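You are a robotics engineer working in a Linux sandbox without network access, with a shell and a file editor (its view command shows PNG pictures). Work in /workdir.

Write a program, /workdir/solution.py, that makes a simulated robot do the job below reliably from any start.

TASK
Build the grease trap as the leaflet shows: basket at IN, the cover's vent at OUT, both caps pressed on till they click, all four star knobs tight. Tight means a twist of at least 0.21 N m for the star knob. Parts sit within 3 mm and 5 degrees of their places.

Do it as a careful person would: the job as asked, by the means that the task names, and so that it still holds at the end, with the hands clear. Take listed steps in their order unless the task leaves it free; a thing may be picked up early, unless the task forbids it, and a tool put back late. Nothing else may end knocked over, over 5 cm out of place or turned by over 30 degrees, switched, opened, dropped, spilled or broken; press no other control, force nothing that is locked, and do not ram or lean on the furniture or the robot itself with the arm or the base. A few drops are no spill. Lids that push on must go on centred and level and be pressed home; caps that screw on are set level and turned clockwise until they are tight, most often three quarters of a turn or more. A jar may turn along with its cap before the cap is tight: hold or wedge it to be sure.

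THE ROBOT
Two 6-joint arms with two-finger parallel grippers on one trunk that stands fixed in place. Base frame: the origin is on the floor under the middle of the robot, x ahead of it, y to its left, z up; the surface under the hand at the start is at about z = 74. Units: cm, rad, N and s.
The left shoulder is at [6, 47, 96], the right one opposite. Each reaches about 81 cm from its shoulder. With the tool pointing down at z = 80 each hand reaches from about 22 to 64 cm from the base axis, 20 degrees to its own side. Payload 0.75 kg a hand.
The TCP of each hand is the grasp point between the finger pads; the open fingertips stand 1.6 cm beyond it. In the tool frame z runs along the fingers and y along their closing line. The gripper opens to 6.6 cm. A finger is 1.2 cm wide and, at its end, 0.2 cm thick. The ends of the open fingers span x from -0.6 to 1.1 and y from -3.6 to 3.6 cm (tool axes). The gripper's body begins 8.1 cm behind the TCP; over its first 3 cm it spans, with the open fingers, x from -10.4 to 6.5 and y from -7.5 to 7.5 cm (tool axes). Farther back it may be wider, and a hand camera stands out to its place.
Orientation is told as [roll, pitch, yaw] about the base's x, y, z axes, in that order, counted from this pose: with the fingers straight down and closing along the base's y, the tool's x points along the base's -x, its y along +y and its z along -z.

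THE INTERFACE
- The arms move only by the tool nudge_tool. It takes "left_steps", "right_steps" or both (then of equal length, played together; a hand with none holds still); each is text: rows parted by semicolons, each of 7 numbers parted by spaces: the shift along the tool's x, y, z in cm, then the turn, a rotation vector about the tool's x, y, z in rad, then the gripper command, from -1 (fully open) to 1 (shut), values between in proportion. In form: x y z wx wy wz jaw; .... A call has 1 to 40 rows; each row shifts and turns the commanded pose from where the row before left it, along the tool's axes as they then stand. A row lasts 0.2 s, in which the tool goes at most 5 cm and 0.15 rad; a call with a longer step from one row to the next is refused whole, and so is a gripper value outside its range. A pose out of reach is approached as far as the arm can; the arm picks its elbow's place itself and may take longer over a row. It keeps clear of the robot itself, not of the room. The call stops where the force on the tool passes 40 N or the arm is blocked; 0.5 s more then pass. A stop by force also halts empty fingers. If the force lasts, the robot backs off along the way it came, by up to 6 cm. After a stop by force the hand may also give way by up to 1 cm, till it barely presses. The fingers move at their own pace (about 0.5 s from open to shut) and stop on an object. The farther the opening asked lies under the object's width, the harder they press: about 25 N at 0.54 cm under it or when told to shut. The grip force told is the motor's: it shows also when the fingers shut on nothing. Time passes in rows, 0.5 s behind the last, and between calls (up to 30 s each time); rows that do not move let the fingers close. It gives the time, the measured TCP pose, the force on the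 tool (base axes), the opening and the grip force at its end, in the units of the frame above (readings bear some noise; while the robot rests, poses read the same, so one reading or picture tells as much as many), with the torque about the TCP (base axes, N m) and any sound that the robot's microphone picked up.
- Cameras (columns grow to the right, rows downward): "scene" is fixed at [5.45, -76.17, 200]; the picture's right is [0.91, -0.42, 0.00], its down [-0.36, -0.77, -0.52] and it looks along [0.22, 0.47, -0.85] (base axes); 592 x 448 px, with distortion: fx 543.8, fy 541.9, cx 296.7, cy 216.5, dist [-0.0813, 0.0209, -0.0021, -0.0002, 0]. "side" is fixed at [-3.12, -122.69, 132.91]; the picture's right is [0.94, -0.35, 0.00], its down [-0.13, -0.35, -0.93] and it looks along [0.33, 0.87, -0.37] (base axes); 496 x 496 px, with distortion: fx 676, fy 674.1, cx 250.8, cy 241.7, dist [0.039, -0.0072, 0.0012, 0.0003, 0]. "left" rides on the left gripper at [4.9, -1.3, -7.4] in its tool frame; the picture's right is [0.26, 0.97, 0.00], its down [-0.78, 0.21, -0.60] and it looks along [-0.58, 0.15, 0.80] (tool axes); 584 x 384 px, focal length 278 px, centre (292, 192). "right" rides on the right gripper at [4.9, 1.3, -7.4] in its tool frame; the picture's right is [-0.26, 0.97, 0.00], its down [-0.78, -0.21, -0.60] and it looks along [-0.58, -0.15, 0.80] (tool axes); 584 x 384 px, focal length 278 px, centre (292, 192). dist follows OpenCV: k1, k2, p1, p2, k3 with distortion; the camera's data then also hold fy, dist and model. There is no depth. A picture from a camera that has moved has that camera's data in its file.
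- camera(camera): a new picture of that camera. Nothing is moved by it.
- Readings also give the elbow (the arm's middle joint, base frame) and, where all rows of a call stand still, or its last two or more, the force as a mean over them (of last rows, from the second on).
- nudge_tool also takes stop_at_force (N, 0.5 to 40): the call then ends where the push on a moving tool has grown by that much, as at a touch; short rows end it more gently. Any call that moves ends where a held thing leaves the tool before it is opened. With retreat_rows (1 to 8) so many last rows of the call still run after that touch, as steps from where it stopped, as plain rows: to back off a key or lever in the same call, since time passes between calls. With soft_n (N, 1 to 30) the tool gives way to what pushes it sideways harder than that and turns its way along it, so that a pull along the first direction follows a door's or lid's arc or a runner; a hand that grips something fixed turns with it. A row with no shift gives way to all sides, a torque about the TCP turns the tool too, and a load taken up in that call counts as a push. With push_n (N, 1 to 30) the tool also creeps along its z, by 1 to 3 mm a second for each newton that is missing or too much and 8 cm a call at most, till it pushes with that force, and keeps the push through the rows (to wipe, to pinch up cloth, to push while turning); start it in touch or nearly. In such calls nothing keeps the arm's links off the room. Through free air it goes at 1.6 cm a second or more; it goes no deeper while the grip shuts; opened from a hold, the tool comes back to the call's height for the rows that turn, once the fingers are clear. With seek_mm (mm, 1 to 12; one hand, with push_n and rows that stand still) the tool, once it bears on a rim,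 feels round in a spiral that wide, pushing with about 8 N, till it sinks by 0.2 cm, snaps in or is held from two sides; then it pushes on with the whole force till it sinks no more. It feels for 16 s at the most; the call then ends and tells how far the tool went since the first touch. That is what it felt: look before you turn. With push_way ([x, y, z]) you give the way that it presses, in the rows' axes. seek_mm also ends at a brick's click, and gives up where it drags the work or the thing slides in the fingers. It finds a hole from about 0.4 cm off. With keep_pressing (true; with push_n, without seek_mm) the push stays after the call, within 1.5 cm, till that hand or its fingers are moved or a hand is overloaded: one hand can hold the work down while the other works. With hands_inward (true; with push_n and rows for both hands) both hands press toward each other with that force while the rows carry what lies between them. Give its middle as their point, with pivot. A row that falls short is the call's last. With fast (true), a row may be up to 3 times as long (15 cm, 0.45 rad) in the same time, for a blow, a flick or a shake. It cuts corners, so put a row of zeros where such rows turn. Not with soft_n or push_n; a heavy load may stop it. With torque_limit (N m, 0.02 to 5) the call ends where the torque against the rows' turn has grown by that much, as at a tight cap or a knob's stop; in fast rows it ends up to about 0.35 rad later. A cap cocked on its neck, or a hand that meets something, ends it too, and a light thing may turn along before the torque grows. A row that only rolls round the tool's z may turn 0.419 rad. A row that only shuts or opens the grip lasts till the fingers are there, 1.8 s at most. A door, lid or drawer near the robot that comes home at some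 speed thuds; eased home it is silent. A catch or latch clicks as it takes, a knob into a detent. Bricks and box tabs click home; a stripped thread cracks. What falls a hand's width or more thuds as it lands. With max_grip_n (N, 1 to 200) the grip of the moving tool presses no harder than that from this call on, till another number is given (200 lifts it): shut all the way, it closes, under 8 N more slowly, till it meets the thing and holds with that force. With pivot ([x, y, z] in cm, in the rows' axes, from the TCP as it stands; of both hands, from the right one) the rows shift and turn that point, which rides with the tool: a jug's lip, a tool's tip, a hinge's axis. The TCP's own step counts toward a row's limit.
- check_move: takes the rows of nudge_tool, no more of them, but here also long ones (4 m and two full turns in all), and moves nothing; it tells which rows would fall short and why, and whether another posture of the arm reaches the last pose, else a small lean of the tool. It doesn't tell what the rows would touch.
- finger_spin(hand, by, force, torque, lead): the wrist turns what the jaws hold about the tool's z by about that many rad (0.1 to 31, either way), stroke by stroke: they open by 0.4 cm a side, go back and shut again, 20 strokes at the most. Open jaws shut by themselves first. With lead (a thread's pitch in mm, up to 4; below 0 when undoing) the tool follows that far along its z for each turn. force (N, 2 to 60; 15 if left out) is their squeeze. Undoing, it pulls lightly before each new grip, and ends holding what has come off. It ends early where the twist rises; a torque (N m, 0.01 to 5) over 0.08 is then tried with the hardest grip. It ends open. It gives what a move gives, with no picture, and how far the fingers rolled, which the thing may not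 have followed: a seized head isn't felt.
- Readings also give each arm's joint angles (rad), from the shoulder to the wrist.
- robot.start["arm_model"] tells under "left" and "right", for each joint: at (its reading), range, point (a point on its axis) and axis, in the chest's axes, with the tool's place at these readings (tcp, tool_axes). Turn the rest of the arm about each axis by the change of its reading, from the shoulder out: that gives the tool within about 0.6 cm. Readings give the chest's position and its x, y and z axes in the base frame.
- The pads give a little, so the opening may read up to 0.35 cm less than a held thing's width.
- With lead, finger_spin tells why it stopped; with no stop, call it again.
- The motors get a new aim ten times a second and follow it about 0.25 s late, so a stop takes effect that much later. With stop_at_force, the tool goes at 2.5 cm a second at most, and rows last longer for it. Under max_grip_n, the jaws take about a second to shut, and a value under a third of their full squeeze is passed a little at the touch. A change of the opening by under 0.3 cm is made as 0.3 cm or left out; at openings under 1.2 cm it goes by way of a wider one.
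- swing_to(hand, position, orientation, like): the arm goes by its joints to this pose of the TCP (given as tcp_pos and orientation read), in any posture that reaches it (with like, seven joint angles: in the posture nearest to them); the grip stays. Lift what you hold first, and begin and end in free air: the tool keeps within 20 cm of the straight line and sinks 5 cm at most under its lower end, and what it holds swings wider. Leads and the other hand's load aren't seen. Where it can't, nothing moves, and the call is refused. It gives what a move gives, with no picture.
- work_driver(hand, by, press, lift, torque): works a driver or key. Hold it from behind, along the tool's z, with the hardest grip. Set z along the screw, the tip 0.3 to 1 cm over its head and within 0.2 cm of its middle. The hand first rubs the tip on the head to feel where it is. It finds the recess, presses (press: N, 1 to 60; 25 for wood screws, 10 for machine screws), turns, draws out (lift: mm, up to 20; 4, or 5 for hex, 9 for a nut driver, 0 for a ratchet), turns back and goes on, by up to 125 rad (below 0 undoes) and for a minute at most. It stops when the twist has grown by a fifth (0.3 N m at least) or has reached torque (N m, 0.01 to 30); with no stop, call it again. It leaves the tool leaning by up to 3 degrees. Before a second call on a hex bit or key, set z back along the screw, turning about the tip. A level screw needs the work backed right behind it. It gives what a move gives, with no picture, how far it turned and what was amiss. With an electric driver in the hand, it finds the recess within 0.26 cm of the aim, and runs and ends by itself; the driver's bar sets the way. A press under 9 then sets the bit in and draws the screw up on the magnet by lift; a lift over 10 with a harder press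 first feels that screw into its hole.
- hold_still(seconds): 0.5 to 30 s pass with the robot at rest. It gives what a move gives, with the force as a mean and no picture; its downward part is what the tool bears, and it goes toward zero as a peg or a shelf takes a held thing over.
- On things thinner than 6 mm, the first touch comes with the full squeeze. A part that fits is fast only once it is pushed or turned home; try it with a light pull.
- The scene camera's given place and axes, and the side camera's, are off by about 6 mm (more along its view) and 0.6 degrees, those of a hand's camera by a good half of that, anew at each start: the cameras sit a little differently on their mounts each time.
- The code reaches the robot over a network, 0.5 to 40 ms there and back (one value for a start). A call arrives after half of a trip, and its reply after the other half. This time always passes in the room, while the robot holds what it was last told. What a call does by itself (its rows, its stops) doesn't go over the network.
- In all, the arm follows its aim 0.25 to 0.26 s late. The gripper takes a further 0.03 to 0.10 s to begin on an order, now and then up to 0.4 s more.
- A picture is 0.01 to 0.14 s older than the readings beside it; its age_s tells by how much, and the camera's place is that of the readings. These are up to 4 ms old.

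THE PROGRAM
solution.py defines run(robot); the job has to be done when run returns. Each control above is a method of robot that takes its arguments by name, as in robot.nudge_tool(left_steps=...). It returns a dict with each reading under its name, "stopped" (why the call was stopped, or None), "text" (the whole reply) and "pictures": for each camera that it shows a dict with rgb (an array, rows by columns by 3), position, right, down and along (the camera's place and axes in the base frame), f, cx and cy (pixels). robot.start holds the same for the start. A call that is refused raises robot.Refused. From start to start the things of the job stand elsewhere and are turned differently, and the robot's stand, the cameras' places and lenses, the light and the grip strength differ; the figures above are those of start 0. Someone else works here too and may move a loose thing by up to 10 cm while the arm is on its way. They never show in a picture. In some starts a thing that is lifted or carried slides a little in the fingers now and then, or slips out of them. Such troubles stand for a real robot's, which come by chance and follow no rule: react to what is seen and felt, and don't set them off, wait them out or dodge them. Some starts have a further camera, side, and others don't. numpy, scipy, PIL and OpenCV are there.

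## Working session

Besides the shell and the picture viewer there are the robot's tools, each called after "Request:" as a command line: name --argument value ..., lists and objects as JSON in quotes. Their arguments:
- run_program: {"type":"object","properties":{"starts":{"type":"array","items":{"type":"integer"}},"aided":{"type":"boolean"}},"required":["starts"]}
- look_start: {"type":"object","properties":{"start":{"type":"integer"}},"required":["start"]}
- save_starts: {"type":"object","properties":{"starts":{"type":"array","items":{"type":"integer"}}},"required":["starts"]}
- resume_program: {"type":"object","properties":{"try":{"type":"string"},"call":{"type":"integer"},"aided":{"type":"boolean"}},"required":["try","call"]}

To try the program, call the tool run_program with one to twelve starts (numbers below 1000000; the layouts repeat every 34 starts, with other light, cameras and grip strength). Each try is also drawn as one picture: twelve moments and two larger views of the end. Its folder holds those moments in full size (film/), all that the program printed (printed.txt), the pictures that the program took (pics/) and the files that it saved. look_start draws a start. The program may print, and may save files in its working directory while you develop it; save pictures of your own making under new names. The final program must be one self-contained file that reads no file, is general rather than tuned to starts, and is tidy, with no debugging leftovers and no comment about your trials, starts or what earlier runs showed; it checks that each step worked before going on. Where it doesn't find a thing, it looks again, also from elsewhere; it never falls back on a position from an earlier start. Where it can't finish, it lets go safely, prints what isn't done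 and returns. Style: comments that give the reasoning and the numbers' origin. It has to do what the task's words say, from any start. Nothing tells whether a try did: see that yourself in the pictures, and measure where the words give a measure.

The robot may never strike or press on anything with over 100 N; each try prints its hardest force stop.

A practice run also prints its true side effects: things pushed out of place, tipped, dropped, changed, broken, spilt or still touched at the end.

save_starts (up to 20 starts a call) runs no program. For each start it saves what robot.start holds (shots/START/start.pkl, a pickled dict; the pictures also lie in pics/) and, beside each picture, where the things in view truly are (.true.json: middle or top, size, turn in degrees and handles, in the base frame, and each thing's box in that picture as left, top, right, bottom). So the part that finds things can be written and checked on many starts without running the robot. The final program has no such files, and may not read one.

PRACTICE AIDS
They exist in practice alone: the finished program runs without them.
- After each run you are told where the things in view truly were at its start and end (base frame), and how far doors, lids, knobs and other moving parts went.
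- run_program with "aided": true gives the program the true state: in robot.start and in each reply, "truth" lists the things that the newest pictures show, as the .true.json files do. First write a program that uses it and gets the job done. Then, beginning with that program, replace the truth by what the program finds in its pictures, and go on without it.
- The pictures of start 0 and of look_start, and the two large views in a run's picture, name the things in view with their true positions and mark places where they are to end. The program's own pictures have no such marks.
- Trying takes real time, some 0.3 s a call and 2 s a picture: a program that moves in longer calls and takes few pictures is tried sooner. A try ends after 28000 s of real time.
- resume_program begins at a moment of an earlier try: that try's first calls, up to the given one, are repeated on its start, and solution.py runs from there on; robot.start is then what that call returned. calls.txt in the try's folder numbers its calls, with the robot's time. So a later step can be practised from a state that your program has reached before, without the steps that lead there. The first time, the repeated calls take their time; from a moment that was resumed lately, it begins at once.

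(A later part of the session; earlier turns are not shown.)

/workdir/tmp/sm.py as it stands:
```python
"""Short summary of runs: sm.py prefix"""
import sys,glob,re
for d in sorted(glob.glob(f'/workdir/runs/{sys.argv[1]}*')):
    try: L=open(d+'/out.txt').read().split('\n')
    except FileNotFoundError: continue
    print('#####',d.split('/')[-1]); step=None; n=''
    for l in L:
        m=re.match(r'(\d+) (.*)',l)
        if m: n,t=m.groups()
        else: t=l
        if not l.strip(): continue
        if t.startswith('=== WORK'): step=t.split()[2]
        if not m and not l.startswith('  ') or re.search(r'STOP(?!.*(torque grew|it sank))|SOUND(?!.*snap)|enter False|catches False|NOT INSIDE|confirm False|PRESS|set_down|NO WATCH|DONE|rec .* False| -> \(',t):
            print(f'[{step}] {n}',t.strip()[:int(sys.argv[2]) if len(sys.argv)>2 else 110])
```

```bash
cd /workdir; python tmp/sm.py 032 150
```

```text
##### 032_start0
[0] 58 station (42.3,-2.4,-127) -> (33.0,1.0,-90)
[0] 90 sight (-0.28 0.04 3.94 y-0.2 t1.0) -> (-0.17 0.13 4.03 y-0.6 t1.1) E[-0.03 -0.24  0.09] Y-89 T1 | tank (33.02 1.02 74.24 y-89.0 t0.3) E[-0.07 -0.22  0
[0] 92 sight (0.12 0.07 2.00 y0.0 t0.3) -> (0.12 0.06 1.99 y0.1 t0.4) E[-0.   -0.19  0.16] Y-89 T1 | tank (33.02 1.02 74.24 y-89.0 t0.3) E[-0.07 -0.22  0.14]
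[1] 124 sight (-0.17 0.13 3.18 y-0.4 t0.7) -> (-0.26 0.10 3.15 y-0.6 t1.3) E[-0.15 -0.09  0.17] Y121 T1 | tank (32.95 0.98 74.31 y-88.8 t0.6) E[-0.01 -0.16  0
[1] 127 sight (-0.07 -0.03 2.02 y0.4 t0.2) -> (-0.03 -0.03 2.01 y0.3 t0.4) E[-0.16 -0.14  0.23] Y122 T1 | tank (32.93 0.98 74.30 y-88.8 t0.6) E[-0.03 -0.15  0
[1] 131 sight (0.06 -0.07 0.85 y0.1 t0.1) -> (0.17 -0.01 0.93 y0.3 t0.5) E[-0.08 -0.14  0.17] Y122 T1 | tank (33.02 1.00 74.32 y-88.9 t0.1) E[-0.07 -0.11  0.1
[1] 135 sight (-0.14 -0.02 0.60 y0.1 t0.1) -> (-0.11 0.02 0.62 y0.3 t0.5) E[-0.11 -0.12  0.15] Y121 T0 | tank (32.99 0.95 74.31 y-89.0 t0.1) E[-0.09 -0.16  0.
[1] 255 STOP nudge_tool stopped in row 5 (left hand): the held thing left the tool; the commanded pose is now the measured one
[1] 257 star knob: the tank is no longer where it was
[2] 289 star knob: the star knob is no longer where it was
[2] 299 rec star knob False (37.57 34.18 74.93 y59.9 t0.0) E[-1.33  8.58  0.13] Y173 T0
[2] 321 sight (-0.01 0.12 3.28 y0.1 t0.4) -> (0.05 0.08 3.24 y0.1 t0.8) E[-0.08 -0.25  0.17] Y147 T1 | tank (33.33 1.55 74.21 y-93.9 t0.2) E[-0.05 -0.2   0.04
[2] 324 sight (0.10 0.08 1.97 y0.1 t0.1) -> (0.12 0.04 2.00 y0.0 t0.1) E[-0.12 -0.24  0.13] Y146 T1 | tank (33.30 1.56 74.21 y-93.9 t0.2) E[-0.08 -0.19  0.04]
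[2] 328 sight (-0.05 -0.16 0.99 y-0.3 t0.5) -> (-0.05 -0.16 1.04 y-0.2 t0.4) E[-0.15 -0.26  0.18] Y146 T0 | tank (33.34 1.59 74.22 y-94.0 t0.2) E[-0.04 -0.16 
[2] 332 sight (-0.02 -0.01 0.91 y-0.1 t0.5) -> (0.01 -0.02 0.97 y-0.3 t0.5) E[-0.15 -0.21  0.21] Y146 T0 | tank (33.35 1.58 74.23 y-93.9 t0.3) E[-0.02 -0.17  
[2] 337 sight (0.04 0.06 2.13 y-34.3 t0.1) -> (-0.05 0.06 2.17 y-38.1 t0.3) E[-0.08 -0.22  0.17] Y108 T0 | tank (33.46 1.57 74.19 y-94.3 t0.1) E[-0.02 -0.15  
[2] 337 catches False (-0.05 0.06 2.17 y-38.1 t0.3) [-1.2  1.  -4. ] drift [-0.05 -0.14]
[2] 341 sight (-0.09 0.12 0.72 y-0.1 t0.5) -> (-0.08 0.09 0.73 y-0.1 t0.4) E[-0.13 -0.17  0.18] Y146 T0 | tank (33.46 1.59 74.23 y-94.1 t0.2) E[-0.01 -0.16  0
[2] 444 star knob: the tank is no longer where it was
[2] 453 station (35.6,4.1,-89) -> (39.0,-2.0,170)
[2] 514 STOP nudge_tool stopped in row 5 (right hand): the held thing left the tool; the commanded pose is now the measured one
[2] 517 star knob: the tank is no longer where it was
[2] 526 station (36.8,-1.6,163) -> (36.0,-3.5,100)
[2] 586 STOP nudge_tool stopped in row 5 (right hand): the held thing left the tool; the commanded pose is now the measured one
[2] 589 star knob: the tank is no longer where it was
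[2] 634 STOP nudge_tool stopped in row 1 (right hand): the held thing left the tool; the commanded pose is now the measured one
[2] 641 star knob: the tank is no longer where it was
[3] 693 sight (-0.22 -0.18 2.39 y0.4 t1.4) -> (-0.19 -0.17 2.40 y0.3 t1.8) E[-0.06 -0.26  0.14] Y25 T1 | tank (34.56 -3.31 74.37 y84.6 t0.2) E[-0.03 -0.27  0.
[3] 696 sight (-0.19 -0.07 1.70 y-0.0 t0.6) -> (-0.09 -0.07 1.71 y-0.1 t0.5) E[-0.06 -0.29  0.14] Y25 T0 | tank (34.59 -3.34 74.36 y84.6 t0.2) E[-0.   -0.3   
[3] 700 sight (-0.02 0.20 0.95 y0.1 t0.6) -> (0.11 0.22 0.94 y0.1 t0.7) E[-0.   -0.28  0.19] Y25 T1 | tank (34.59 -3.32 74.38 y84.6 t0.2) E[-0.   -0.28  0.21]
[3] 704 sight (-0.06 -0.02 0.80 y0.4 t0.6) -> (-0.01 -0.01 0.85 y0.2 t0.6) E[-0.03 -0.26  0.17] Y25 T1 | tank (34.59 -3.35 74.36 y84.7 t0.2) E[-0.   -0.3   0.
[3] 708 star knob: the tank is no longer where it was
[3] 712 STOP nudge_tool stopped in row 6 (left hand): the held thing left the tool; the commanded pose is now the measured one
[3] 712 star knob: the left arm was stopped: stopped in row 6 (left hand): the held thing left the tool; the commanded pose is now the measured one
[3] 726 rec star knob False (45.40 14.75 74.20 y-95.7 t0.0) E[  1.2    3.25 -13.9 ] Y0 T0
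[3] 734 rec star knob False (47.84 3.47 75.77 y-62.9 t91.4) E[  4.33  -7.64 -13.15] Y0 T0
[3] 753 sight (-0.28 -0.06 2.62 y0.2 t1.2) -> (-0.30 -0.06 2.63 y-0.0 t1.4) E[-0.08 -0.25  0.21] Y-56 T1 | tank (35.75 0.80 74.31 y93.3 t0.3) E[-0.09 -0.22  0
[3] 756 sight (-0.18 0.01 2.27 y-0.0 t0.3) -> (-0.17 0.05 2.28 y-0.1 t0.4) E[-0.16 -0.2   0.16] Y-56 T0 | tank (35.75 0.79 74.30 y93.3 t0.3) E[-0.09 -0.23  0.
[3] 760 sight (-0.05 0.40 2.21 y0.2 t1.4) -> (0.05 0.19 2.26 y0.1 t0.4) E[-0.1  -0.14  0.15] Y-56 T1 | tank (35.91 0.82 74.35 y93.4 t0.5) E[-0.05 -0.21 -0.02]
[3] 764 sight (0.06 0.18 2.21 y-0.2 t1.8) -> (0.02 0.20 2.25 y0.1 t0.3) E[-0.09 -0.23  0.14] Y-56 T0 | tank (35.91 0.81 74.34 y93.4 t0.5) E[-0.08 -0.22  0.07]
[3] 768 sight (-0.26 0.01 2.21 y0.3 t1.6) -> (-0.31 0.07 2.27 y0.2 t0.2) E[-0.13 -0.2   0.15] Y-56 T0 | tank (35.86 0.79 74.31 y93.3 t0.4) E[-0.04 -0.24  0.04
[3] 772 sight (-0.32 -0.02 2.09 y0.5 t1.0) -> (-0.35 -0.04 2.28 y0.5 t0.2) E[-0.14 -0.13  0.16] Y-56 T0 | tank (35.83 0.79 74.30 y93.3 t0.3) E[-0.09 -0.24  0.
[3] 776 sight (-0.39 0.19 2.19 y0.6 t1.4) -> (-0.33 0.10 2.22 y1.0 t1.0) E[-0.1  -0.23  0.08] Y-56 T1 | tank (35.92 0.77 74.32 y93.2 t0.5) E[-0.06 -0.25  0.05
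[3] 780 sight (0.10 0.20 2.20 y0.3 t1.9) -> (-0.12 0.01 2.28 y0.9 t0.9) E[-0.12 -0.21  0.14] Y-56 T1 | tank (35.95 0.60 74.28 y92.8 t0.3) E[-0.08 -0.23  0.01]
[3] 784 sight (0.01 0.06 2.27 y0.4 t1.5) -> (-0.05 0.06 2.29 y0.6 t1.4) E[-0.08 -0.16  0.16] Y-57 T1 | tank (35.97 0.54 74.28 y92.7 t0.2) E[-0.07 -0.28  0.11]
[3] 789 sight (1.37 -0.29 2.26 y-34.8 t0.5) -> (1.46 -0.17 2.22 y-34.5 t0.2) E[-0.05 -0.16  0.11] Y-92 T0 | tank (35.97 0.61 74.30 y92.5 t0.2) E[-0.08 -0.22  
[3] 789 catches False (1.46 -0.17 2.22 y-34.5 t0.2) [-0.7  0.3 15.6] drift [-0.56  0.38]
[3] 793 sight (0.67 -0.07 2.09 y-0.4 t1.5) -> (0.64 -0.22 2.27 y-0.5 t0.1) E[-0.12 -0.15  0.15] Y-58 T0 | tank (36.04 0.53 74.32 y92.7 t0.4) E[-0.05 -0.29  0.
[3] 797 sight (0.10 0.33 2.15 y0.7 t2.4) -> (0.22 0.03 2.26 y0.7 t0.4) E[-0.16 -0.19  0.12] Y-56 T1 | tank (36.29 0.53 74.36 y92.6 t0.7) E[-0.13 -0.27 -0.11] 
[3] 801 sight (-0.11 0.41 2.18 y0.6 t2.6) -> (0.15 0.06 2.32 y1.1 t0.7) E[-0.17 -0.17  0.19] Y-56 T0 | tank (36.60 0.69 74.28 y92.4 t1.1) E[-0.13 -0.28 -0.39]
[3] 805 sight (-0.28 0.39 2.25 y0.7 t2.5) -> (0.07 0.15 2.32 y0.6 t0.3) E[-0.16 -0.16  0.15] Y-57 T1 | tank (37.24 0.77 74.17 y92.5 t0.1) E[-0.22 -0.21 -0.7 ]
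[3] 808 star knob: the tank is no longer where it was
[3] 824 sight (-0.11 0.31 2.82 y0.3 t1.0) -> (-0.25 0.42 2.81 y0.0 t1.3) E[-0.25 -0.3   0.13] Y2 T1 | tank (36.86 1.57 74.24 y92.1 t0.1) E[-0.11 -0.23  0.07] 
[3] 827 sight (-0.05 0.42 2.67 y0.3 t0.6) -> (-0.09 0.43 2.71 y0.2 t0.5) E[-0.19 -0.34  0.15] Y3 T1 | tank (36.84 1.55 74.24 y92.1 t0.1) E[-0.13 -0.26  0.07] 
[3] 831 sight (0.38 0.96 2.59 y0.5 t2.7) -> (-0.00 0.53 2.60 y0.7 t2.8) E[-0.15 -0.34  0.13] Y3 T3 | tank (37.30 1.49 74.26 y91.9 t0.2) E[-0.24 -0.23 -0.21] Y
[3] 835 sight (0.42 0.73 2.56 y0.4 t2.8) -> (0.04 0.45 2.67 y0.9 t3.5) E[-0.16 -0.26  0.13] Y3 T3 | tank (37.46 1.44 74.29 y91.4 t0.9) E[-0.11 -0.19 -0.18] Y9
[3] 839 sight (0.53 0.64 2.62 y0.1 t2.7) -> (0.13 0.57 2.56 y0.7 t2.2) E[-0.15 -0.25  0.09] Y2 T2 | tank (37.74 1.27 74.28 y90.6 t0.3) E[-0.28 -0.14 -0.29] Y9
[3] 843 sight (0.39 0.65 2.53 y0.3 t3.2) -> (0.14 0.59 2.56 y0.5 t3.4) E[-0.14 -0.35  0.08] Y1 T3 | tank (37.87 1.14 74.28 y90.3 t0.4) E[-0.24 -0.27 -0.29] Y9
[3] 847 sight (0.26 0.37 2.54 y0.6 t2.7) -> (0.10 0.46 2.67 y1.0 t3.0) E[-0.18 -0.34  0.12] Y1 T2 | tank (37.68 1.00 74.28 y90.1 t0.8) E[-0.1  -0.21 -0.19] Y9
[3] 849 STOP nudge_tool stopped in row 11 (left hand): the force on the tool passed its limit at 42 N (the readings are from after the stop); the commanded po
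[3] 851 sight (0.03 0.18 2.74 y0.6 t2.1) -> (0.07 0.46 2.71 y1.3 t1.5) E[-0.14 -0.33  0.13] Y1 T1 | tank (37.52 0.99 74.24 y89.4 t0.1) E[-0.06 -0.22  0.07] Y8
[3] 855 sight (-0.12 -0.07 2.63 y0.5 t2.2) -> (-0.13 -0.13 2.68 y0.5 t2.2) E[-0.22 -0.34  0.1 ] Y0 T2 | tank (37.54 1.00 74.23 y89.4 t0.1) E[-0.03 -0.2   0.06
[3] 859 sight (0.35 -0.65 2.19 y-0.5 t2.3) -> (-0.15 -1.00 2.30 y0.3 t0.2) E[-0.17 -0.28  0.1 ] Y-1 T1 | tank (37.83 0.89 74.25 y88.7 t0.4) E[-0.06 -0.22 -0.0
[3] 864 sight (0.10 -1.95 2.34 y-34.5 t0.9) -> (-0.64 -1.81 2.28 y-32.9 t0.8) E[-0.17 -0.16  0.08] Y-36 T0 | tank (37.90 0.40 74.30 y87.0 t0.2) E[-0.07 -0.23 
[3] 864 catches False (-0.64 -1.81 2.28 y-32.9 t0.8) [-4.4  3.  13.3] drift [0.21 1.09]
[3] 867 star knob: the tank is no longer where it was
[3] 870 SOUND heard: thud thud
[3] 871 set_down (36.77 46.14 74.30 y16.8 t10.2)
[3] 900 sight (0.23 0.08 2.90 y-0.9 t1.5) -> (0.23 0.06 2.88 y-1.1 t1.1) E[-0.14 -0.25  0.1 ] Y142 T2 | tank (39.65 1.25 74.30 y82.8 t0.2) E[-0.14 -0.29  0.13
[3] 903 sight (-0.01 0.10 2.05 y0.5 t0.4) -> (-0.01 0.06 2.07 y0.4 t0.5) E[-0.17 -0.26  0.09] Y143 T1 | tank (39.65 1.25 74.31 y82.9 t0.2) E[-0.13 -0.29  0.14
[3] 907 sight (-0.08 -0.14 0.80 y-0.1 t0.2) -> (-0.06 -0.05 0.82 y-0.3 t1.2) E[-0.07 -0.24  0.36] Y143 T1 | tank (39.70 1.26 74.33 y82.7 t0.2) E[-0.18 -0.17  
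[3] 914 station (39.9,1.2,82) -> (39.0,-3.5,110)
[3] 1051 STOP nudge_tool stopped in row 5 (left hand): the held thing left the tool; the commanded pose is now the measured one
[3] 1054 star knob: the tank is no longer where it was
[3] 1086 STOP nudge_tool stopped in row 3 (left hand): the held thing left the tool; the commanded pose is now the measured one
[3] 1087 star knob: the tank is no longer where it was
[3] 1114 STOP nudge_tool stopped in row 4 (left hand): the held thing left the tool; the commanded pose is now the measured one
[3] 1117 star knob: the tank is no longer where it was
[3] 1120 m1_geom.Setback: 7 tries were in vain
##### 032_start1
[0] 57 station (49.8,-3.8,-2) -> (48.0,-2.0,-40)
[0] 86 sight (-0.28 -0.05 4.58 y-0.1 t2.0) -> (-0.26 -0.10 4.65 y-0.3 t2.1) E[-0.03 -0.42  0.07] Y-39 T2 | tank (48.24 -1.95 74.19 y-39.4 t0.2) E[-0.04 -0.36
[0] 88 sight (0.07 0.22 1.70 y0.1 t0.3) -> (0.07 0.23 1.66 y0.2 t0.3) E[-0.   -0.34 -0.03] Y-39 T0 | tank (48.24 -1.95 74.19 y-39.4 t0.2) E[-0.04 -0.36  0.09
[0] 99 confirm False 0.62 n666 (-0.96 -0.24 12.92 y0.9 t0.5) E[-0.03 -0.35 -0.06] Y-38 T1 | tank (48.24 -1.95 74.19 y-39.4 t0.2) E[ 0.76 -0.76  0.09] Y-38 T0
[0] 104 confirm False 0.74 n1039 (-0.94 -0.26 12.83 y1.0 t0.3) E[-0.01 -0.36  0.05] Y-38 T0 | tank (48.24 -1.95 74.19 y-39.4 t0.2) E[ 0.76 -0.76  0.09] Y-38 T
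[0] 104 cover: the cover is not seen in its place
[1] 130 sight (-0.30 -0.01 2.69 y0.0 t1.8) -> (-0.34 -0.01 2.49 y0.3 t3.2) E[-0.   -0.27  0.05] Y142 T3 | tank (47.47 -1.58 74.20 y-38.4 t0.2) E[ 0.03 -0.36  
[1] 133 sight (0.05 0.25 1.93 y0.2 t0.1) -> (0.04 0.26 1.92 y0.3 t0.1) E[ 0.02 -0.26  0.08] Y142 T0 | tank (47.43 -1.60 74.19 y-38.4 t0.2) E[-0.   -0.37  0.02
[1] 137 sight (0.24 -0.12 1.01 y-0.1 t0.8) -> (0.22 -0.16 0.99 y-0.1 t0.7) E[ 0.02 -0.3   0.08] Y142 T0 | tank (47.46 -1.59 74.22 y-38.4 t0.1) E[ 0.02 -0.38  
[1] 141 sight (-0.09 -0.03 0.98 y-0.4 t0.7) -> (-0.12 -0.05 1.00 y-0.4 t0.7) E[ 0.02 -0.28  0.07] Y142 T0 | tank (47.45 -1.56 74.20 y-38.4 t0.1) E[ 0.02 -0.35
[1] 145 sight (0.01 0.08 0.95 y-0.1 t0.4) -> (-0.03 0.09 0.95 y-0.2 t0.3) E[-0.01 -0.25  0.12] Y142 T0 | tank (47.46 -1.59 74.21 y-38.4 t0.2) E[ 0.03 -0.37  0
[2] 225 station (47.8,-1.6,-40) -> (42.0,-0.5,100)
[2] 280 sight (-0.33 0.06 2.68 y0.1 t1.3) -> (-0.35 0.06 2.75 y-0.2 t1.3) E[-0.15 -0.25  0.04] Y70 T2 | tank (41.57 -0.92 74.19 y99.7 t0.2) E[-0.07 -0.34  0.0
[2] 283 sight (0.10 0.13 2.13 y0.1 t0.0) -> (0.06 0.07 2.10 y-0.1 t0.2) E[-0.08 -0.25  0.01] Y70 T1 | tank (41.57 -0.93 74.20 y99.7 t0.2) E[-0.08 -0.35  0.03]
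[2] 287 sight (0.21 -0.08 0.94 y-0.0 t0.8) -> (0.17 -0.09 0.92 y0.2 t0.7) E[-0.12 -0.23  0.06] Y70 T0 | tank (41.61 -0.93 74.23 y99.6 t0.2) E[-0.04 -0.37  0.0
[2] 291 sight (-0.05 0.19 0.91 y0.2 t0.4) -> (-0.07 0.17 0.91 y0.0 t0.3) E[-0.05 -0.28  0.03] Y70 T0 | tank (41.59 -0.92 74.22 y99.7 t0.3) E[-0.04 -0.36  0.05
[2] 295 sight (-0.15 0.02 0.90 y-0.1 t0.4) -> (-0.17 -0.01 0.87 y-0.1 t0.3) E[-0.07 -0.22  0.01] Y70 T0 | tank (41.58 -0.92 74.23 y99.7 t0.3) E[-0.06 -0.35  0
[2] 299 sight (-0.12 0.01 0.62 y-0.0 t0.3) -> (-0.07 0.00 0.60 y-0.2 t0.5) E[-0.04 -0.25  0.03] Y70 T0 | tank (41.58 -0.91 74.22 y99.5 t0.3) E[ 0.04 -0.34  0.
[2] 386 star knob: the tank is no longer where it was
[3] 419 station (42.3,-0.1,95) -> (46.5,-2.0,170)
[3] 454 sight (0.27 -0.04 3.42 y0.5 t1.0) -> (0.23 0.04 3.26 y0.5 t1.5) E[ 0.12 -0.32  0.14] Y167 T2 | tank (46.40 -1.92 74.20 y166.3 t0.5) E[ 0.02 -0.45  0.0
[3] 457 sight (0.01 0.08 1.98 y0.1 t0.0) -> (-0.02 0.10 1.99 y0.1 t0.2) E[ 0.09 -0.34  0.07] Y167 T1 | tank (46.41 -1.93 74.20 y166.3 t0.5) E[ 0.03 -0.45  0.0
[3] 461 sight (0.01 -0.01 0.62 y-0.1 t0.1) -> (-0.02 0.02 0.63 y-0.2 t0.7) E[ 0.08 -0.41  0.08] Y167 T0 | tank (46.48 -1.96 74.17 y166.3 t0.4) E[ 0.08 -0.38  
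[3] 466 sight (-0.16 0.01 1.81 y-34.5 t0.1) -> (0.06 -0.09 0.84 y-37.1 t0.9) E[ 0.08 -0.31  0.02] Y130 T2 | tank (46.13 -1.58 74.75 y166.6 t1.9) E[-0.11 -0.29
[3] 466 catches False (0.06 -0.09 0.84 y-37.1 t0.9) [-3.4  5.2 -8. ] drift [0. 0.]
[3] 470 sight (-0.01 -0.17 0.48 y0.1 t0.3) -> (-0.13 -0.02 0.90 y0.1 t0.1) E[ 0.07 -0.42  0.  ] Y168 T2 | tank (46.44 -1.76 74.44 y167.1 t1.1) E[ 0.07 -0.36 -
[3] 474 sight (0.29 -0.18 0.69 y-0.1 t0.7) -> (0.32 -0.09 1.17 y-0.5 t0.6) E[ 0.05 -0.32  0.13] Y168 T1 | tank (46.66 -1.96 74.19 y167.5 t0.4) E[ 0.05 -0.39  
[3] 478 sight (0.18 -0.18 0.95 y0.0 t0.7) -> (0.15 -0.18 0.95 y0.0 t0.6) E[ 0.11 -0.39  0.1 ] Y168 T0 | tank (46.68 -1.94 74.18 y167.5 t0.4) E[ 0.08 -0.38  0.
[3] 483 sight (0.29 -0.28 1.87 y-34.4 t0.3) -> (0.28 -0.26 1.85 y-34.5 t0.5) E[ 0.02 -0.32  0.15] Y134 T1 | tank (46.64 -1.92 74.24 y167.5 t0.3) E[ 0.02 -0.34
[3] 483 catches False (0.28 -0.26 1.85 y-34.5 t0.5) [ 0.5  0.6 -2.8] drift [0.02 0.02]
[3] 487 sight (0.01 -0.03 0.60 y0.6 t0.4) -> (-0.03 0.02 0.63 y0.8 t0.9) E[ 0.04 -0.39  0.08] Y169 T0 | tank (46.68 -1.96 74.17 y167.5 t0.4) E[ 0.07 -0.39  0.
[3] 492 sight (-0.14 0.10 1.47 y-34.1 t0.2) -> (-0.01 0.00 0.70 y-36.0 t0.3) E[ 0.12 -0.34  0.08] Y133 T2 | tank (46.45 -1.65 74.63 y168.0 t1.6) E[ 0.02 -0.36
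[3] 492 catches False (-0.01 0.00 0.70 y-36.0 t0.3) [ 0.   1.3 -9.6] drift [ 0.06 -0.06]
[3] 496 sight (0.12 0.03 0.63 y0.3 t0.5) -> (-0.17 0.09 1.39 y0.8 t0.9) E[ 0.08 -0.33  0.13] Y169 T1 | tank (46.88 -1.72 74.17 y168.2 t0.4) E[ 0.07 -0.45  0. 
[3] 500 sight (0.44 -0.13 0.95 y-0.2 t0.3) -> (0.42 -0.14 0.95 y-0.1 t0.2) E[ 0.15 -0.35  0.1 ] Y169 T0 | tank (46.90 -1.73 74.18 y168.2 t0.4) E[ 0.1  -0.46  
[3] 505 sight (0.77 -0.14 1.95 y-34.6 t0.4) -> (0.75 -0.17 1.92 y-34.5 t0.3) E[ 0.05 -0.26  0.1 ] Y134 T1 | tank (46.86 -1.69 74.23 y168.2 t0.3) E[ 0.05 -0.4 
[3] 505 catches False (0.75 -0.17 1.92 y-34.5 t0.3) [ 7.8 -7.2  0.3] drift [-0.17  0.  ]
[3] 509 sight (0.13 -0.14 0.91 y0.3 t0.7) -> (0.14 -0.10 0.95 y0.3 t0.9) E[ 0.1  -0.4   0.08] Y169 T0 | tank (46.88 -1.72 74.16 y168.2 t0.4) E[ 0.08 -0.44 -0.
< truncated lines 121-205 >
...5.76 -5.05 74.22 y161.3 t0.1) E[ 0.68 -0.56  0.05
[4] 529 sight (0.10 -0.07 0.95 y0.1 t0.2) -> (0.17 -0.04 0.99 y0.2 t0.6) E[ 0.75 -0.47  0.12] Y12 T1 | tank (45.76 -5.07 74.22 y161.3 t0.1) E[ 0.69 -0.59  0.0
[4] 533 sight (-0.00 0.03 0.94 y0.0 t0.7) -> (0.13 0.03 0.95 y0.1 t0.5) E[ 0.77 -0.4   0.09] Y11 T1 | tank (45.78 -5.01 74.22 y161.2 t0.1) E[ 0.7  -0.52  0.05
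[4] 537 sight (-0.21 0.02 0.94 y-0.1 t0.6) -> (-0.03 0.05 0.93 y-0.0 t0.9) E[ 0.73 -0.38  0.16] Y11 T0 | tank (45.75 -4.97 74.22 y161.0 t0.1) E[ 0.77 -0.49  0
[4] 542 star knob: the tank is no longer where it was
[4] 558 sight (-0.38 0.33 2.84 y-1.0 t1.4) -> (-0.40 0.33 2.96 y-0.7 t1.2) E[ 0.79 -0.37  0.06] Y77 T1 | tank (47.20 1.70 74.17 y166.8 t0.1) E[ 0.83 -0.57 -0.
[4] 561 sight (-0.02 -0.21 2.36 y0.0 t0.5) -> (0.07 -0.24 2.34 y-0.0 t0.7) E[ 0.79 -0.44  0.07] Y77 T1 | tank (47.20 1.72 74.20 y166.8 t0.1) E[ 0.83 -0.56  0.
[4] 565 sight (0.02 -0.10 0.80 y0.1 t0.6) -> (0.06 -0.13 0.81 y-0.0 t0.6) E[ 0.77 -0.41  0.07] Y77 T1 | tank (47.22 1.75 74.22 y166.8 t0.2) E[ 0.85 -0.54  0.0
[4] 569 sight (-0.09 0.05 0.69 y-0.1 t0.8) -> (0.05 -0.13 0.73 y0.1 t0.9) E[ 0.78 -0.35  0.07] Y77 T1 | tank (47.19 1.83 74.22 y166.4 t0.1) E[ 0.81 -0.56  0.0
[4] 574 sight (0.01 -0.05 1.31 y-34.5 t0.5) -> (0.18 -0.17 0.89 y-35.9 t1.2) E[ 0.88 -0.48  0.08] Y41 T2 | tank (46.95 1.73 74.44 y166.4 t0.8) E[ 0.76 -0.7  -
[4] 574 catches False (0.18 -0.17 0.89 y-35.9 t1.2) [-6.8 13.  -7. ] drift [ 0.06 -0.12]
[4] 578 sight (0.10 0.17 0.90 y0.2 t0.4) -> (0.27 0.07 1.28 y1.6 t3.3) E[ 0.84 -0.42  0.12] Y78 T3 | tank (46.95 1.70 74.20 y165.6 t0.2) E[ 0.88 -0.48  0.03] 
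[4] 582 sight (-0.25 0.01 0.94 y-0.2 t0.5) -> (-0.12 0.00 1.01 y-0.2 t0.5) E[ 0.84 -0.42  0.1 ] Y76 T0 | tank (46.97 1.68 74.18 y165.4 t0.1) E[ 0.87 -0.5   0.
[4] 587 sight (-0.23 0.01 1.99 y-34.4 t0.1) -> (-0.18 0.02 2.00 y-33.9 t2.2) E[ 0.8  -0.46  0.18] Y41 T1 | tank (46.95 1.59 74.23 y165.3 t0.2) E[ 0.89 -0.58  
[4] 587 catches False (-0.18 0.02 2.00 y-33.9 t2.2) [-3.6  9.  -1.2] drift [ 0.25 -0.21]
[4] 591 sight (-0.04 0.16 0.97 y-0.1 t0.9) -> (0.04 0.11 1.03 y-0.4 t1.5) E[ 0.83 -0.4   0.17] Y75 T3 | tank (46.94 1.67 74.22 y165.4 t0.1) E[ 0.86 -0.51  0.0
[4] 596 sight (-0.10 0.33 1.81 y-34.2 t0.2) -> (-0.06 0.34 1.88 y-33.8 t2.0) E[ 0.85 -0.43  0.15] Y41 T1 | tank (46.96 1.59 74.23 y165.3 t0.2) E[ 0.9  -0.58  
[4] 596 catches False (-0.06 0.34 1.88 y-33.8 t2.0) [-0.3  0.4 -3.8] drift [ 0.17 -0.23]
[4] 600 sight (-0.08 -0.02 0.73 y0.0 t1.0) -> (0.06 -0.14 0.72 y0.2 t1.6) E[ 0.87 -0.39  0.16] Y76 T0 | tank (46.88 1.67 74.22 y165.3 t0.1) E[ 0.8  -0.51  0.0
[4] 605 sight (0.14 0.02 1.68 y-33.9 t0.3) -> (0.26 -0.30 1.24 y-34.3 t1.3) E[ 0.76 -0.48  0.09] Y41 T3 | tank (46.59 1.77 74.45 y164.9 t0.8) E[ 0.59 -0.55 -0
[4] 605 catches False (0.26 -0.30 1.24 y-34.3 t1.3) [-2.   8.4 -8.9] drift [ 0.17 -0.18]
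[4] 609 sight (-0.28 0.40 0.58 y0.1 t0.1) -> (0.05 0.03 1.04 y-0.1 t1.0) E[ 0.85 -0.4   0.07] Y76 T3 | tank (46.43 2.19 74.22 y165.2 t0.1) E[ 0.83 -0.59  0.05
[4] 614 sight (-0.11 0.29 1.87 y-34.4 t0.2) -> (-0.07 0.29 1.84 y-34.2 t0.3) E[ 0.78 -0.4   0.11] Y41 T2 | tank (46.44 2.15 74.24 y165.1 t0.1) E[ 0.87 -0.63  
[4] 614 catches False (-0.07 0.29 1.84 y-34.2 t0.3) [-2.8  8.2 -2.4] drift [ 0.21 -0.27]
[4] 618 sight (-0.19 0.14 0.97 y0.1 t0.7) -> (-0.11 0.12 1.00 y-0.3 t0.7) E[ 0.85 -0.35  0.14] Y76 T2 | tank (46.42 2.22 74.23 y165.3 t0.1) E[ 0.83 -0.57  0.0
[4] 623 sight (-0.19 0.37 1.82 y-34.4 t0.3) -> (-0.13 0.40 1.83 y-34.2 t0.2) E[ 0.8  -0.44  0.09] Y41 T2 | tank (46.44 2.14 74.24 y165.1 t0.1) E[ 0.87 -0.65  
[4] 623 catches False (-0.13 0.40 1.83 y-34.2 t0.2) [-2.2  0.7 -3.8] drift [ 0.24 -0.25]
[4] 627 sight (-0.26 -0.03 0.94 y0.1 t1.0) -> (-0.20 -0.10 1.00 y0.2 t0.8) E[ 0.82 -0.38  0.12] Y76 T1 | tank (46.41 2.21 74.21 y165.3 t0.1) E[ 0.83 -0.58  0.
[4] 632 sight (-0.44 -0.00 2.13 y-34.3 t0.2) -> (-0.39 0.01 2.13 y-34.3 t0.2) E[ 0.87 -0.46  0.08] Y41 T1 | tank (46.45 2.16 74.21 y165.2 t0.2) E[ 0.89 -0.62 
[4] 632 catches False (-0.39 0.01 2.13 y-34.3 t0.2) [-2.2  3.3 -3.9] drift [ 0.22 -0.23]
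[4] 636 sight (-0.11 -0.05 0.90 y0.1 t1.0) -> (0.01 -0.11 0.92 y-0.2 t1.1) E[ 0.81 -0.44  0.15] Y76 T1 | tank (46.39 2.20 74.21 y165.3 t0.1) E[ 0.81 -0.57  0.
[4] 742 star knob: the tank is no longer where it was
[4] 772 STOP nudge_tool stopped in row 5 (right hand): the held thing left the tool; the commanded pose is now the measured one
[4] 776 star knob: the tank is no longer where it was
[4] 787 station (43.9,2.6,160) -> (45.0,-5.0,170)
[5] 843 sight (-0.22 0.10 3.19 y-0.2 t0.6) -> (-0.34 0.08 3.33 y-0.5 t0.4) E[ 0.66 -0.38 -0.1 ] Y-101 T1 | tank (45.13 -4.84 74.13 y166.5 t0.1) E[ 0.61 -0.47 
[5] 846 sight (0.04 -0.12 1.72 y0.1 t0.2) -> (0.03 -0.10 1.70 y0.2 t0.1) E[ 0.66 -0.4  -0.13] Y-100 T2 | tank (45.13 -4.82 74.14 y166.4 t0.2) E[ 0.59 -0.45 -0
[5] 853 SOUND heard: pop pop
[5] 858 DONE 1986.2
##### 032_start16
[0] 71 sight (-0.07 0.04 4.51 y-0.3 t1.3) -> (-0.14 -0.05 4.35 y-0.6 t1.5) E[ 0.4   0.13 -0.24] Y-86 T2 | tank (45.16 5.23 73.98 y-85.9 t0.1) E[ 0.37  0.13 -
[0] 73 sight (-0.13 0.09 1.47 y0.1 t0.2) -> (-0.16 0.08 1.49 y0.0 t0.1) E[ 0.45  0.2  -0.2 ] Y-85 T0 | tank (45.16 5.23 73.98 y-85.9 t0.1) E[ 0.37  0.13 -0.1
[1] 105 sight (-0.01 0.09 2.69 y-0.2 t1.2) -> (0.06 0.26 2.59 y-0.4 t1.6) E[0.51 0.17 0.1 ] Y-56 T2 | tank (45.21 5.13 74.26 y-85.6 t0.3) E[0.48 0.13 0.09] Y-
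[1] 108 sight (0.12 0.07 2.04 y0.0 t0.4) -> (0.08 0.05 2.07 y-0.0 t0.1) E[0.51 0.17 0.05] Y-55 T1 | tank (45.16 5.09 74.23 y-85.6 t0.4) E[0.46 0.12 0.06] Y-86
[1] 112 sight (0.02 0.13 0.58 y-0.0 t0.1) -> (-0.05 0.14 0.57 y0.0 t0.1) E[0.47 0.16 0.08] Y-55 T0 | tank (45.17 5.14 74.25 y-85.7 t0.4) E[0.46 0.13 0.08] Y-8
[1] 117 sight (0.08 0.28 1.28 y-34.2 t0.6) -> (-0.08 0.02 0.70 y-36.6 t0.5) E[0.48 0.15 0.04] Y-92 T1 | tank (44.97 5.56 74.56 y-86.0 t1.2) E[ 0.43  0.28 -0.0
[1] 117 catches False (-0.08 0.02 0.70 y-36.6 t0.5) [  2.5  -2.  -10.7] drift [0. 0.]
[1] 121 sight (0.24 -0.21 0.75 y0.6 t0.8) -> (0.63 -0.24 1.34 y0.8 t3.0) E[0.45 0.16 0.07] Y-54 T3 | tank (44.80 5.51 74.21 y-85.3 t0.2) E[0.44 0.13 0.04] Y-8
[1] 125 sight (-0.06 -0.11 0.91 y0.2 t0.3) -> (-0.15 -0.08 0.91 y0.4 t0.3) E[0.42 0.2  0.08] Y-55 T1 | tank (44.79 5.54 74.24 y-85.4 t0.1) E[0.43 0.13 0.07] Y
[1] 130 sight (-0.26 -0.40 2.07 y-34.3 t0.6) -> (-0.36 -0.39 2.05 y-34.2 t0.7) E[0.47 0.19 0.04] Y-89 T0 | tank (44.80 5.55 74.24 y-85.5 t0.3) E[0.47 0.14 0.0
[1] 130 catches False (-0.36 -0.39 2.05 y-34.2 t0.7) [ 3.1 -4.9 -1. ] drift [0.13 0.  ]
[1] 134 sight (0.21 0.02 0.90 y0.4 t0.2) -> (0.19 0.05 0.91 y0.3 t0.2) E[0.47 0.16 0.1 ] Y-55 T0 | tank (44.82 5.54 74.26 y-85.4 t0.1) E[0.45 0.14 0.09] Y-85 
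[1] 139 sight (0.31 -0.14 1.84 y-34.0 t0.2) -> (0.25 -0.12 1.86 y-33.9 t0.2) E[0.47 0.2  0.04] Y-89 T0 | tank (44.77 5.54 74.22 y-85.4 t0.4) E[0.47 0.14 0.05]
[1] 139 catches False (0.25 -0.12 1.86 y-33.9 t0.2) [ 0.4 -1.4 -4. ] drift [ 0.05 -0.02]
[1] 143 sight (-0.05 0.05 0.60 y0.6 t0.1) -> (0.01 0.05 0.59 y0.5 t0.2) E[0.42 0.15 0.07] Y-55 T0 | tank (44.76 5.57 74.25 y-85.3 t0.2) E[0.4  0.16 0.08] Y-85
[1] 148 sight (0.17 0.00 1.52 y-34.2 t0.5) -> (0.05 0.06 1.06 y-35.4 t1.0) E[0.52 0.12 0.  ] Y-91 T2 | tank (44.76 5.62 74.63 y-85.8 t0.7) E[ 0.47  0.14 -0.14
[1] 148 catches False (0.05 0.06 1.06 y-35.4 t1.0) [ 3.8 -2.9 -9.4] drift [0.14 0.01]
[1] 152 sight (-0.02 -0.14 0.64 y0.0 t0.3) -> (-0.01 0.03 0.68 y0.1 t0.2) E[0.5  0.15 0.12] Y-55 T1 | tank (44.68 5.65 74.50 y-85.2 t1.1) E[0.41 0.2  0.02] Y-
[1] 157 sight (0.16 -0.39 2.07 y-34.2 t0.5) -> (0.08 -0.35 2.47 y-34.0 t0.6) E[0.55 0.22 0.08] Y-89 T1 | tank (44.74 5.39 74.23 y-85.1 t0.4) E[0.45 0.17 0.06]
[1] 157 catches False (0.08 -0.35 2.47 y-34.0 t0.6) [-2.8  4.   0. ] drift [0.14 0.04]
[1] 161 sight (-0.01 -0.15 0.84 y-0.0 t0.3) -> (-0.05 -0.10 0.92 y-0.3 t0.5) E[0.5  0.13 0.09] Y-55 T0 | tank (44.85 5.36 74.25 y-85.1 t0.1) E[0.46 0.13 0.08]
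[1] 166 sight (-0.11 -0.39 1.87 y-34.3 t0.3) -> (-0.17 -0.39 1.83 y-34.2 t0.5) E[0.5  0.15 0.04] Y-89 T0 | tank (44.81 5.39 74.25 y-85.1 t0.2) E[0.45 0.15 0.0
[1] 166 catches False (-0.17 -0.39 1.83 y-34.2 t0.5) [ 0.7 -1.2 -4. ] drift [0.12 0.1 ]
[1] 170 sight (0.06 -0.17 0.90 y0.1 t0.2) -> (0.00 -0.16 0.93 y0.1 t0.2) E[0.43 0.16 0.1 ] Y-55 T1 | tank (44.83 5.35 74.24 y-85.1 t0.1) E[0.44 0.12 0.07] Y-8
[1] 175 sight (0.08 -0.29 2.09 y-34.1 t0.5) -> (-0.02 -0.31 2.05 y-33.6 t0.7) E[0.54 0.17 0.06] Y-89 T0 | tank (44.81 5.41 74.27 y-85.1 t0.2) E[0.45 0.17 0.1 
[1] 175 catches False (-0.02 -0.31 2.05 y-33.6 t0.7) [ 0.5 -3.6 -2.5] drift [0.06 0.09]
[1] 179 sight (0.12 -0.14 0.97 y-0.0 t0.4) -> (0.13 -0.09 0.87 y1.8 t2.0) E[0.47 0.15 0.03] Y-53 T3 | tank (44.83 5.38 74.23 y-85.1 t0.1) E[0.44 0.15 0.06] Y-
[1] 184 sight (0.17 -0.27 1.90 y-34.3 t0.3) -> (0.10 -0.23 1.89 y-34.2 t0.9) E[0.46 0.22 0.1 ] Y-89 T1 | tank (44.78 5.37 74.24 y-85.1 t0.4) E[0.47 0.14 0.07]
[1] 184 catches False (0.10 -0.23 1.89 y-34.2 t0.9) [ 0.8 -0.7 -3.4] drift [0.01 0.04]
[1] 188 sight (0.00 -0.11 0.86 y0.1 t0.5) -> (0.01 -0.13 0.89 y0.3 t0.5) E[0.43 0.14 0.05] Y-55 T0 | tank (44.81 5.38 74.23 y-85.1 t0.1) E[0.43 0.15 0.06] Y-8
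[1] 193 sight (0.04 -0.40 1.84 y-34.3 t0.1) -> (-0.06 -0.36 1.83 y-34.4 t0.1) E[0.49 0.19 0.03] Y-89 T0 | tank (44.74 5.39 74.22 y-85.1 t0.4) E[0.43 0.15 0.05
[1] 193 catches False (-0.06 -0.36 1.83 y-34.4 t0.1) [ 0.2 -1.3 -3.5] drift [0.02 0.04]
[1] 197 sight (-0.14 -0.13 0.88 y0.2 t0.7) -> (-0.21 -0.14 0.90 y0.2 t0.5) E[0.43 0.2  0.07] Y-55 T0 | tank (44.84 5.38 74.25 y-85.1 t0.1) E[0.44 0.15 0.07] Y
[1] 202 sight (-0.12 -0.48 2.02 y-34.2 t0.4) -> (-0.22 -0.44 2.01 y-34.1 t0.5) E[0.46 0.22 0.11] Y-89 T1 | tank (44.77 5.41 74.23 y-85.1 t0.4) E[0.45 0.17 0.0
[1] 202 catches False (-0.22 -0.44 2.01 y-34.1 t0.5) [ 5.4 -5.5 -1.3] drift [ 0.1  -0.07]
[1] 206 sight (-0.07 0.23 0.87 y0.1 t0.1) -> (-0.10 0.24 0.90 y0.1 t0.3) E[0.51 0.19 0.07] Y-55 T0 | tank (44.83 5.38 74.24 y-85.2 t0.1) E[0.44 0.14 0.07] Y-8
[1] 211 sight (-0.12 0.58 2.01 y-33.9 t0.2) -> (-0.21 0.57 1.97 y-34.0 t0.2) E[0.48 0.24 0.07] Y-89 T0 | tank (44.80 5.42 74.24 y-85.1 t0.2) E[0.45 0.18 0.07]
[1] 211 catches False (-0.21 0.57 1.97 y-34.0 t0.2) [-0.4 -0.3 -2.5] drift [ 0.05 -0.17]
[1] 215 sight (-0.23 -0.04 0.90 y-0.1 t0.6) -> (-0.28 -0.05 0.89 y0.0 t0.7) E[0.46 0.2  0.05] Y-55 T0 | tank (44.83 5.38 74.24 y-85.2 t0.1) E[0.44 0.15 0.07] 
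[1] 220 sight (-0.31 -0.53 2.02 y-34.8 t0.5) -> (-0.40 -0.46 2.01 y-34.8 t0.3) E[0.49 0.18 0.09] Y-90 T0 | tank (44.77 5.40 74.21 y-85.1 t0.4) E[0.45 0.16 0.0
[1] 220 catches False (-0.40 -0.46 2.01 y-34.8 t0.3) [ 1.2 -2.8 -2.8] drift [ 0.06 -0.05]
[1] 224 sight (0.35 0.12 0.91 y0.1 t0.4) -> (0.32 0.13 0.90 y0.2 t0.5) E[0.43 0.12 0.07] Y-55 T0 | tank (44.82 5.38 74.24 y-85.2 t0.1) E[0.44 0.15 0.07] Y-85 
[1] 229 sight (0.61 -0.36 2.22 y-34.3 t0.6) -> (0.51 -0.34 2.18 y-34.4 t0.5) E[0.49 0.18 0.06] Y-89 T0 | tank (44.75 5.39 74.20 y-85.1 t0.4) E[0.46 0.16 0.03]
[1] 229 catches False (0.51 -0.34 2.18 y-34.4 t0.5) [ 3.  -3.3 -2.4] drift [-0.04 -0.11]
[1] 233 sight (0.06 0.16 0.55 y0.3 t0.3) -> (0.05 0.11 0.60 y0.5 t0.2) E[0.41 0.26 0.09] Y-55 T0 | tank (44.74 5.45 74.25 y-85.3 t0.2) E[0.36 0.22 0.08] Y-85 
[2] 333 sight (0.19 -0.25 2.93 y0.0 t1.3) -> (0.19 -0.23 2.86 y0.1 t0.5) E[ 0.5   0.16 -0.05] Y156 T0 | tank (44.65 5.57 74.16 y-84.7 t0.3) E[ 0.29  0.18 -0.0
[2] 336 sight (-0.35 0.21 1.94 y0.1 t0.5) -> (-0.34 0.21 1.91 y0.2 t0.5) E[ 0.46  0.13 -0.09] Y156 T1 | tank (44.60 5.59 74.17 y-84.8 t0.3) E[ 0.23  0.19 -0. 
[2] 340 sight (-0.12 0.19 0.82 y-0.1 t0.6) -> (-0.11 0.15 0.81 y-0.1 t0.4) E[ 0.46  0.11 -0.08] Y155 T0 | tank (44.64 5.59 74.18 y-84.8 t0.3) E[0.27 0.19 0.01
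[2] 344 sight (0.06 -0.04 0.84 y-0.2 t0.5) -> (0.07 -0.02 0.86 y-0.2 t0.5) E[ 0.46  0.12 -0.05] Y155 T0 | tank (44.60 5.59 74.16 y-84.7 t0.2) E[ 0.24  0.19 -0
[2] 349 sight (0.25 0.02 2.12 y-34.4 t0.2) -> (0.31 -0.16 2.18 y-34.9 t0.2) E[ 0.49  0.11 -0.05] Y121 T0 | tank (44.78 5.58 74.05 y-84.4 t0.2) E[ 0.44  0.19 -
[2] 349 catches False (0.31 -0.16 2.18 y-34.9 t0.2) [-7.4  4.9 -0.9] drift [-0.1   0.14]
[2] 353 sight (0.10 -0.08 0.94 y-0.1 t0.7) -> (0.07 -0.03 0.86 y0.2 t0.8) E[ 0.47  0.13 -0.03] Y156 T1 | tank (44.64 5.59 74.17 y-84.7 t0.3) E[ 0.27  0.19 -0.
[2] 360 station (44.7,5.6,-84) -> (42.0,7.0,130)
[3] 486 sight (0.01 0.05 2.75 y-0.8 t1.1) -> (0.05 0.05 2.70 y-0.5 t1.3) E[ 0.46  0.18 -0.03] Y43 T2 | tank (42.46 7.40 74.15 y133.1 t0.2) E[ 0.41  0.07 -0.02
[3] 489 sight (-0.06 0.06 2.03 y0.3 t0.4) -> (-0.06 0.04 2.03 y0.6 t0.6) E[0.42 0.09 0.01] Y44 T1 | tank (42.47 7.36 74.18 y133.1 t0.1) E[0.4  0.06 0.01] Y133
[3] 493 sight (0.08 -0.04 0.58 y-0.1 t0.2) -> (0.04 -0.08 0.60 y-0.0 t0.2) E[ 0.4   0.15 -0.04] Y43 T0 | tank (42.49 7.35 74.17 y133.0 t0.1) E[ 0.4   0.06 -0.
[3] 498 sight (0.02 -0.05 1.35 y-34.2 t0.7) -> (0.05 -0.10 0.75 y-38.4 t1.0) E[ 0.49  0.16 -0.11] Y5 T2 | tank (42.29 7.78 74.49 y133.5 t1.3) E[ 0.4   0.21 -0
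[3] 498 catches False (0.05 -0.10 0.75 y-38.4 t1.0) [  0.2  -1.3 -10.6] drift [0. 0.]
[3] 502 sight (0.11 0.21 0.89 y0.5 t1.0) -> (-0.20 -0.01 1.45 y0.8 t1.0) E[0.4  0.14 0.03] Y44 T1 | tank (42.78 7.62 74.18 y133.4 t0.1) E[0.4  0.12 0.01] Y134
[3] 506 sight (0.39 0.08 0.90 y-0.1 t0.9) -> (0.34 0.08 0.92 y0.1 t0.7) E[0.46 0.08 0.  ] Y43 T1 | tank (42.81 7.62 74.18 y133.4 t0.1) E[0.43 0.12 0.01] Y134 
[3] 511 sight (0.71 -0.06 1.88 y-34.2 t0.1) -> (0.73 -0.13 1.91 y-34.4 t0.3) E[ 0.48  0.09 -0.09] Y9 T0 | tank (42.76 7.61 74.13 y133.4 t0.2) E[ 0.41  0.13 -0
[3] 511 catches False (0.73 -0.13 1.91 y-34.4 t0.3) [ 7.5 -5.5 -0.3] drift [-0.06 -0.1 ]
[3] 515 sight (-0.03 0.28 0.96 y-0.1 t0.3) -> (-0.06 0.26 0.91 y0.0 t0.1) E[ 0.41  0.08 -0.02] Y44 T0 | tank (42.78 7.62 74.18 y133.4 t0.1) E[0.4  0.13 0.01] 
[3] 520 sight (0.10 0.36 2.00 y-34.4 t0.1) -> (0.07 0.28 2.01 y-34.4 t0.1) E[ 0.46  0.18 -0.08] Y9 T0 | tank (42.77 7.62 74.14 y133.4 t0.2) E[ 0.41  0.14 -0.0
[3] 520 catches False (0.07 0.28 2.01 y-34.4 t0.1) [-0.4 -1.  -4.3] drift [ 0.12 -0.08]
[3] 524 sight (-0.01 -0.06 0.59 y0.2 t0.1) -> (0.00 -0.08 0.61 y0.2 t0.1) E[ 0.42  0.09 -0.01] Y44 T0 | tank (42.75 7.68 74.18 y133.5 t0.1) E[0.37 0.09 0.01] 
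[4] 614 sight (0.26 0.28 2.47 y0.2 t2.1) -> (0.27 0.23 2.39 y0.2 t2.0) E[0.53 0.16 0.01] Y134 T3 | tank (42.84 7.76 74.21 y133.2 t0.1) E[0.46 0.1  0.04] Y134 
[4] 617 sight (0.03 -0.09 2.14 y0.2 t0.4) -> (-0.03 -0.10 2.17 y-0.1 t0.5) E[0.54 0.1  0.06] Y134 T0 | tank (42.86 7.78 74.19 y133.2 t0.1) E[0.47 0.11 0.02] Y
[4] 621 sight (0.10 0.05 0.96 y0.5 t0.1) -> (0.06 0.06 0.97 y0.8 t0.3) E[0.47 0.16 0.09] Y134 T1 | tank (42.84 7.76 74.21 y133.2 t0.1) E[0.45 0.09 0.04] Y134 
[5] 710 sight (-0.27 -0.00 3.14 y0.3 t0.7) -> (-0.47 0.18 3.26 y0.4 t1.4) E[ 0.5   0.11 -0.15] Y101 T1 | tank (42.68 7.91 74.14 y132.5 t0.1) E[ 0.4   0.03 -0.
[5] 713 sight (0.09 0.11 1.55 y-0.2 t0.4) -> (0.09 0.04 1.49 y-0.2 t1.1) E[ 0.58  0.15 -0.1 ] Y100 T2 | tank (42.65 7.90 74.16 y132.5 t0.3) E[ 0.41  0.06 -0.0
[5] 723 DONE 1752.9
```

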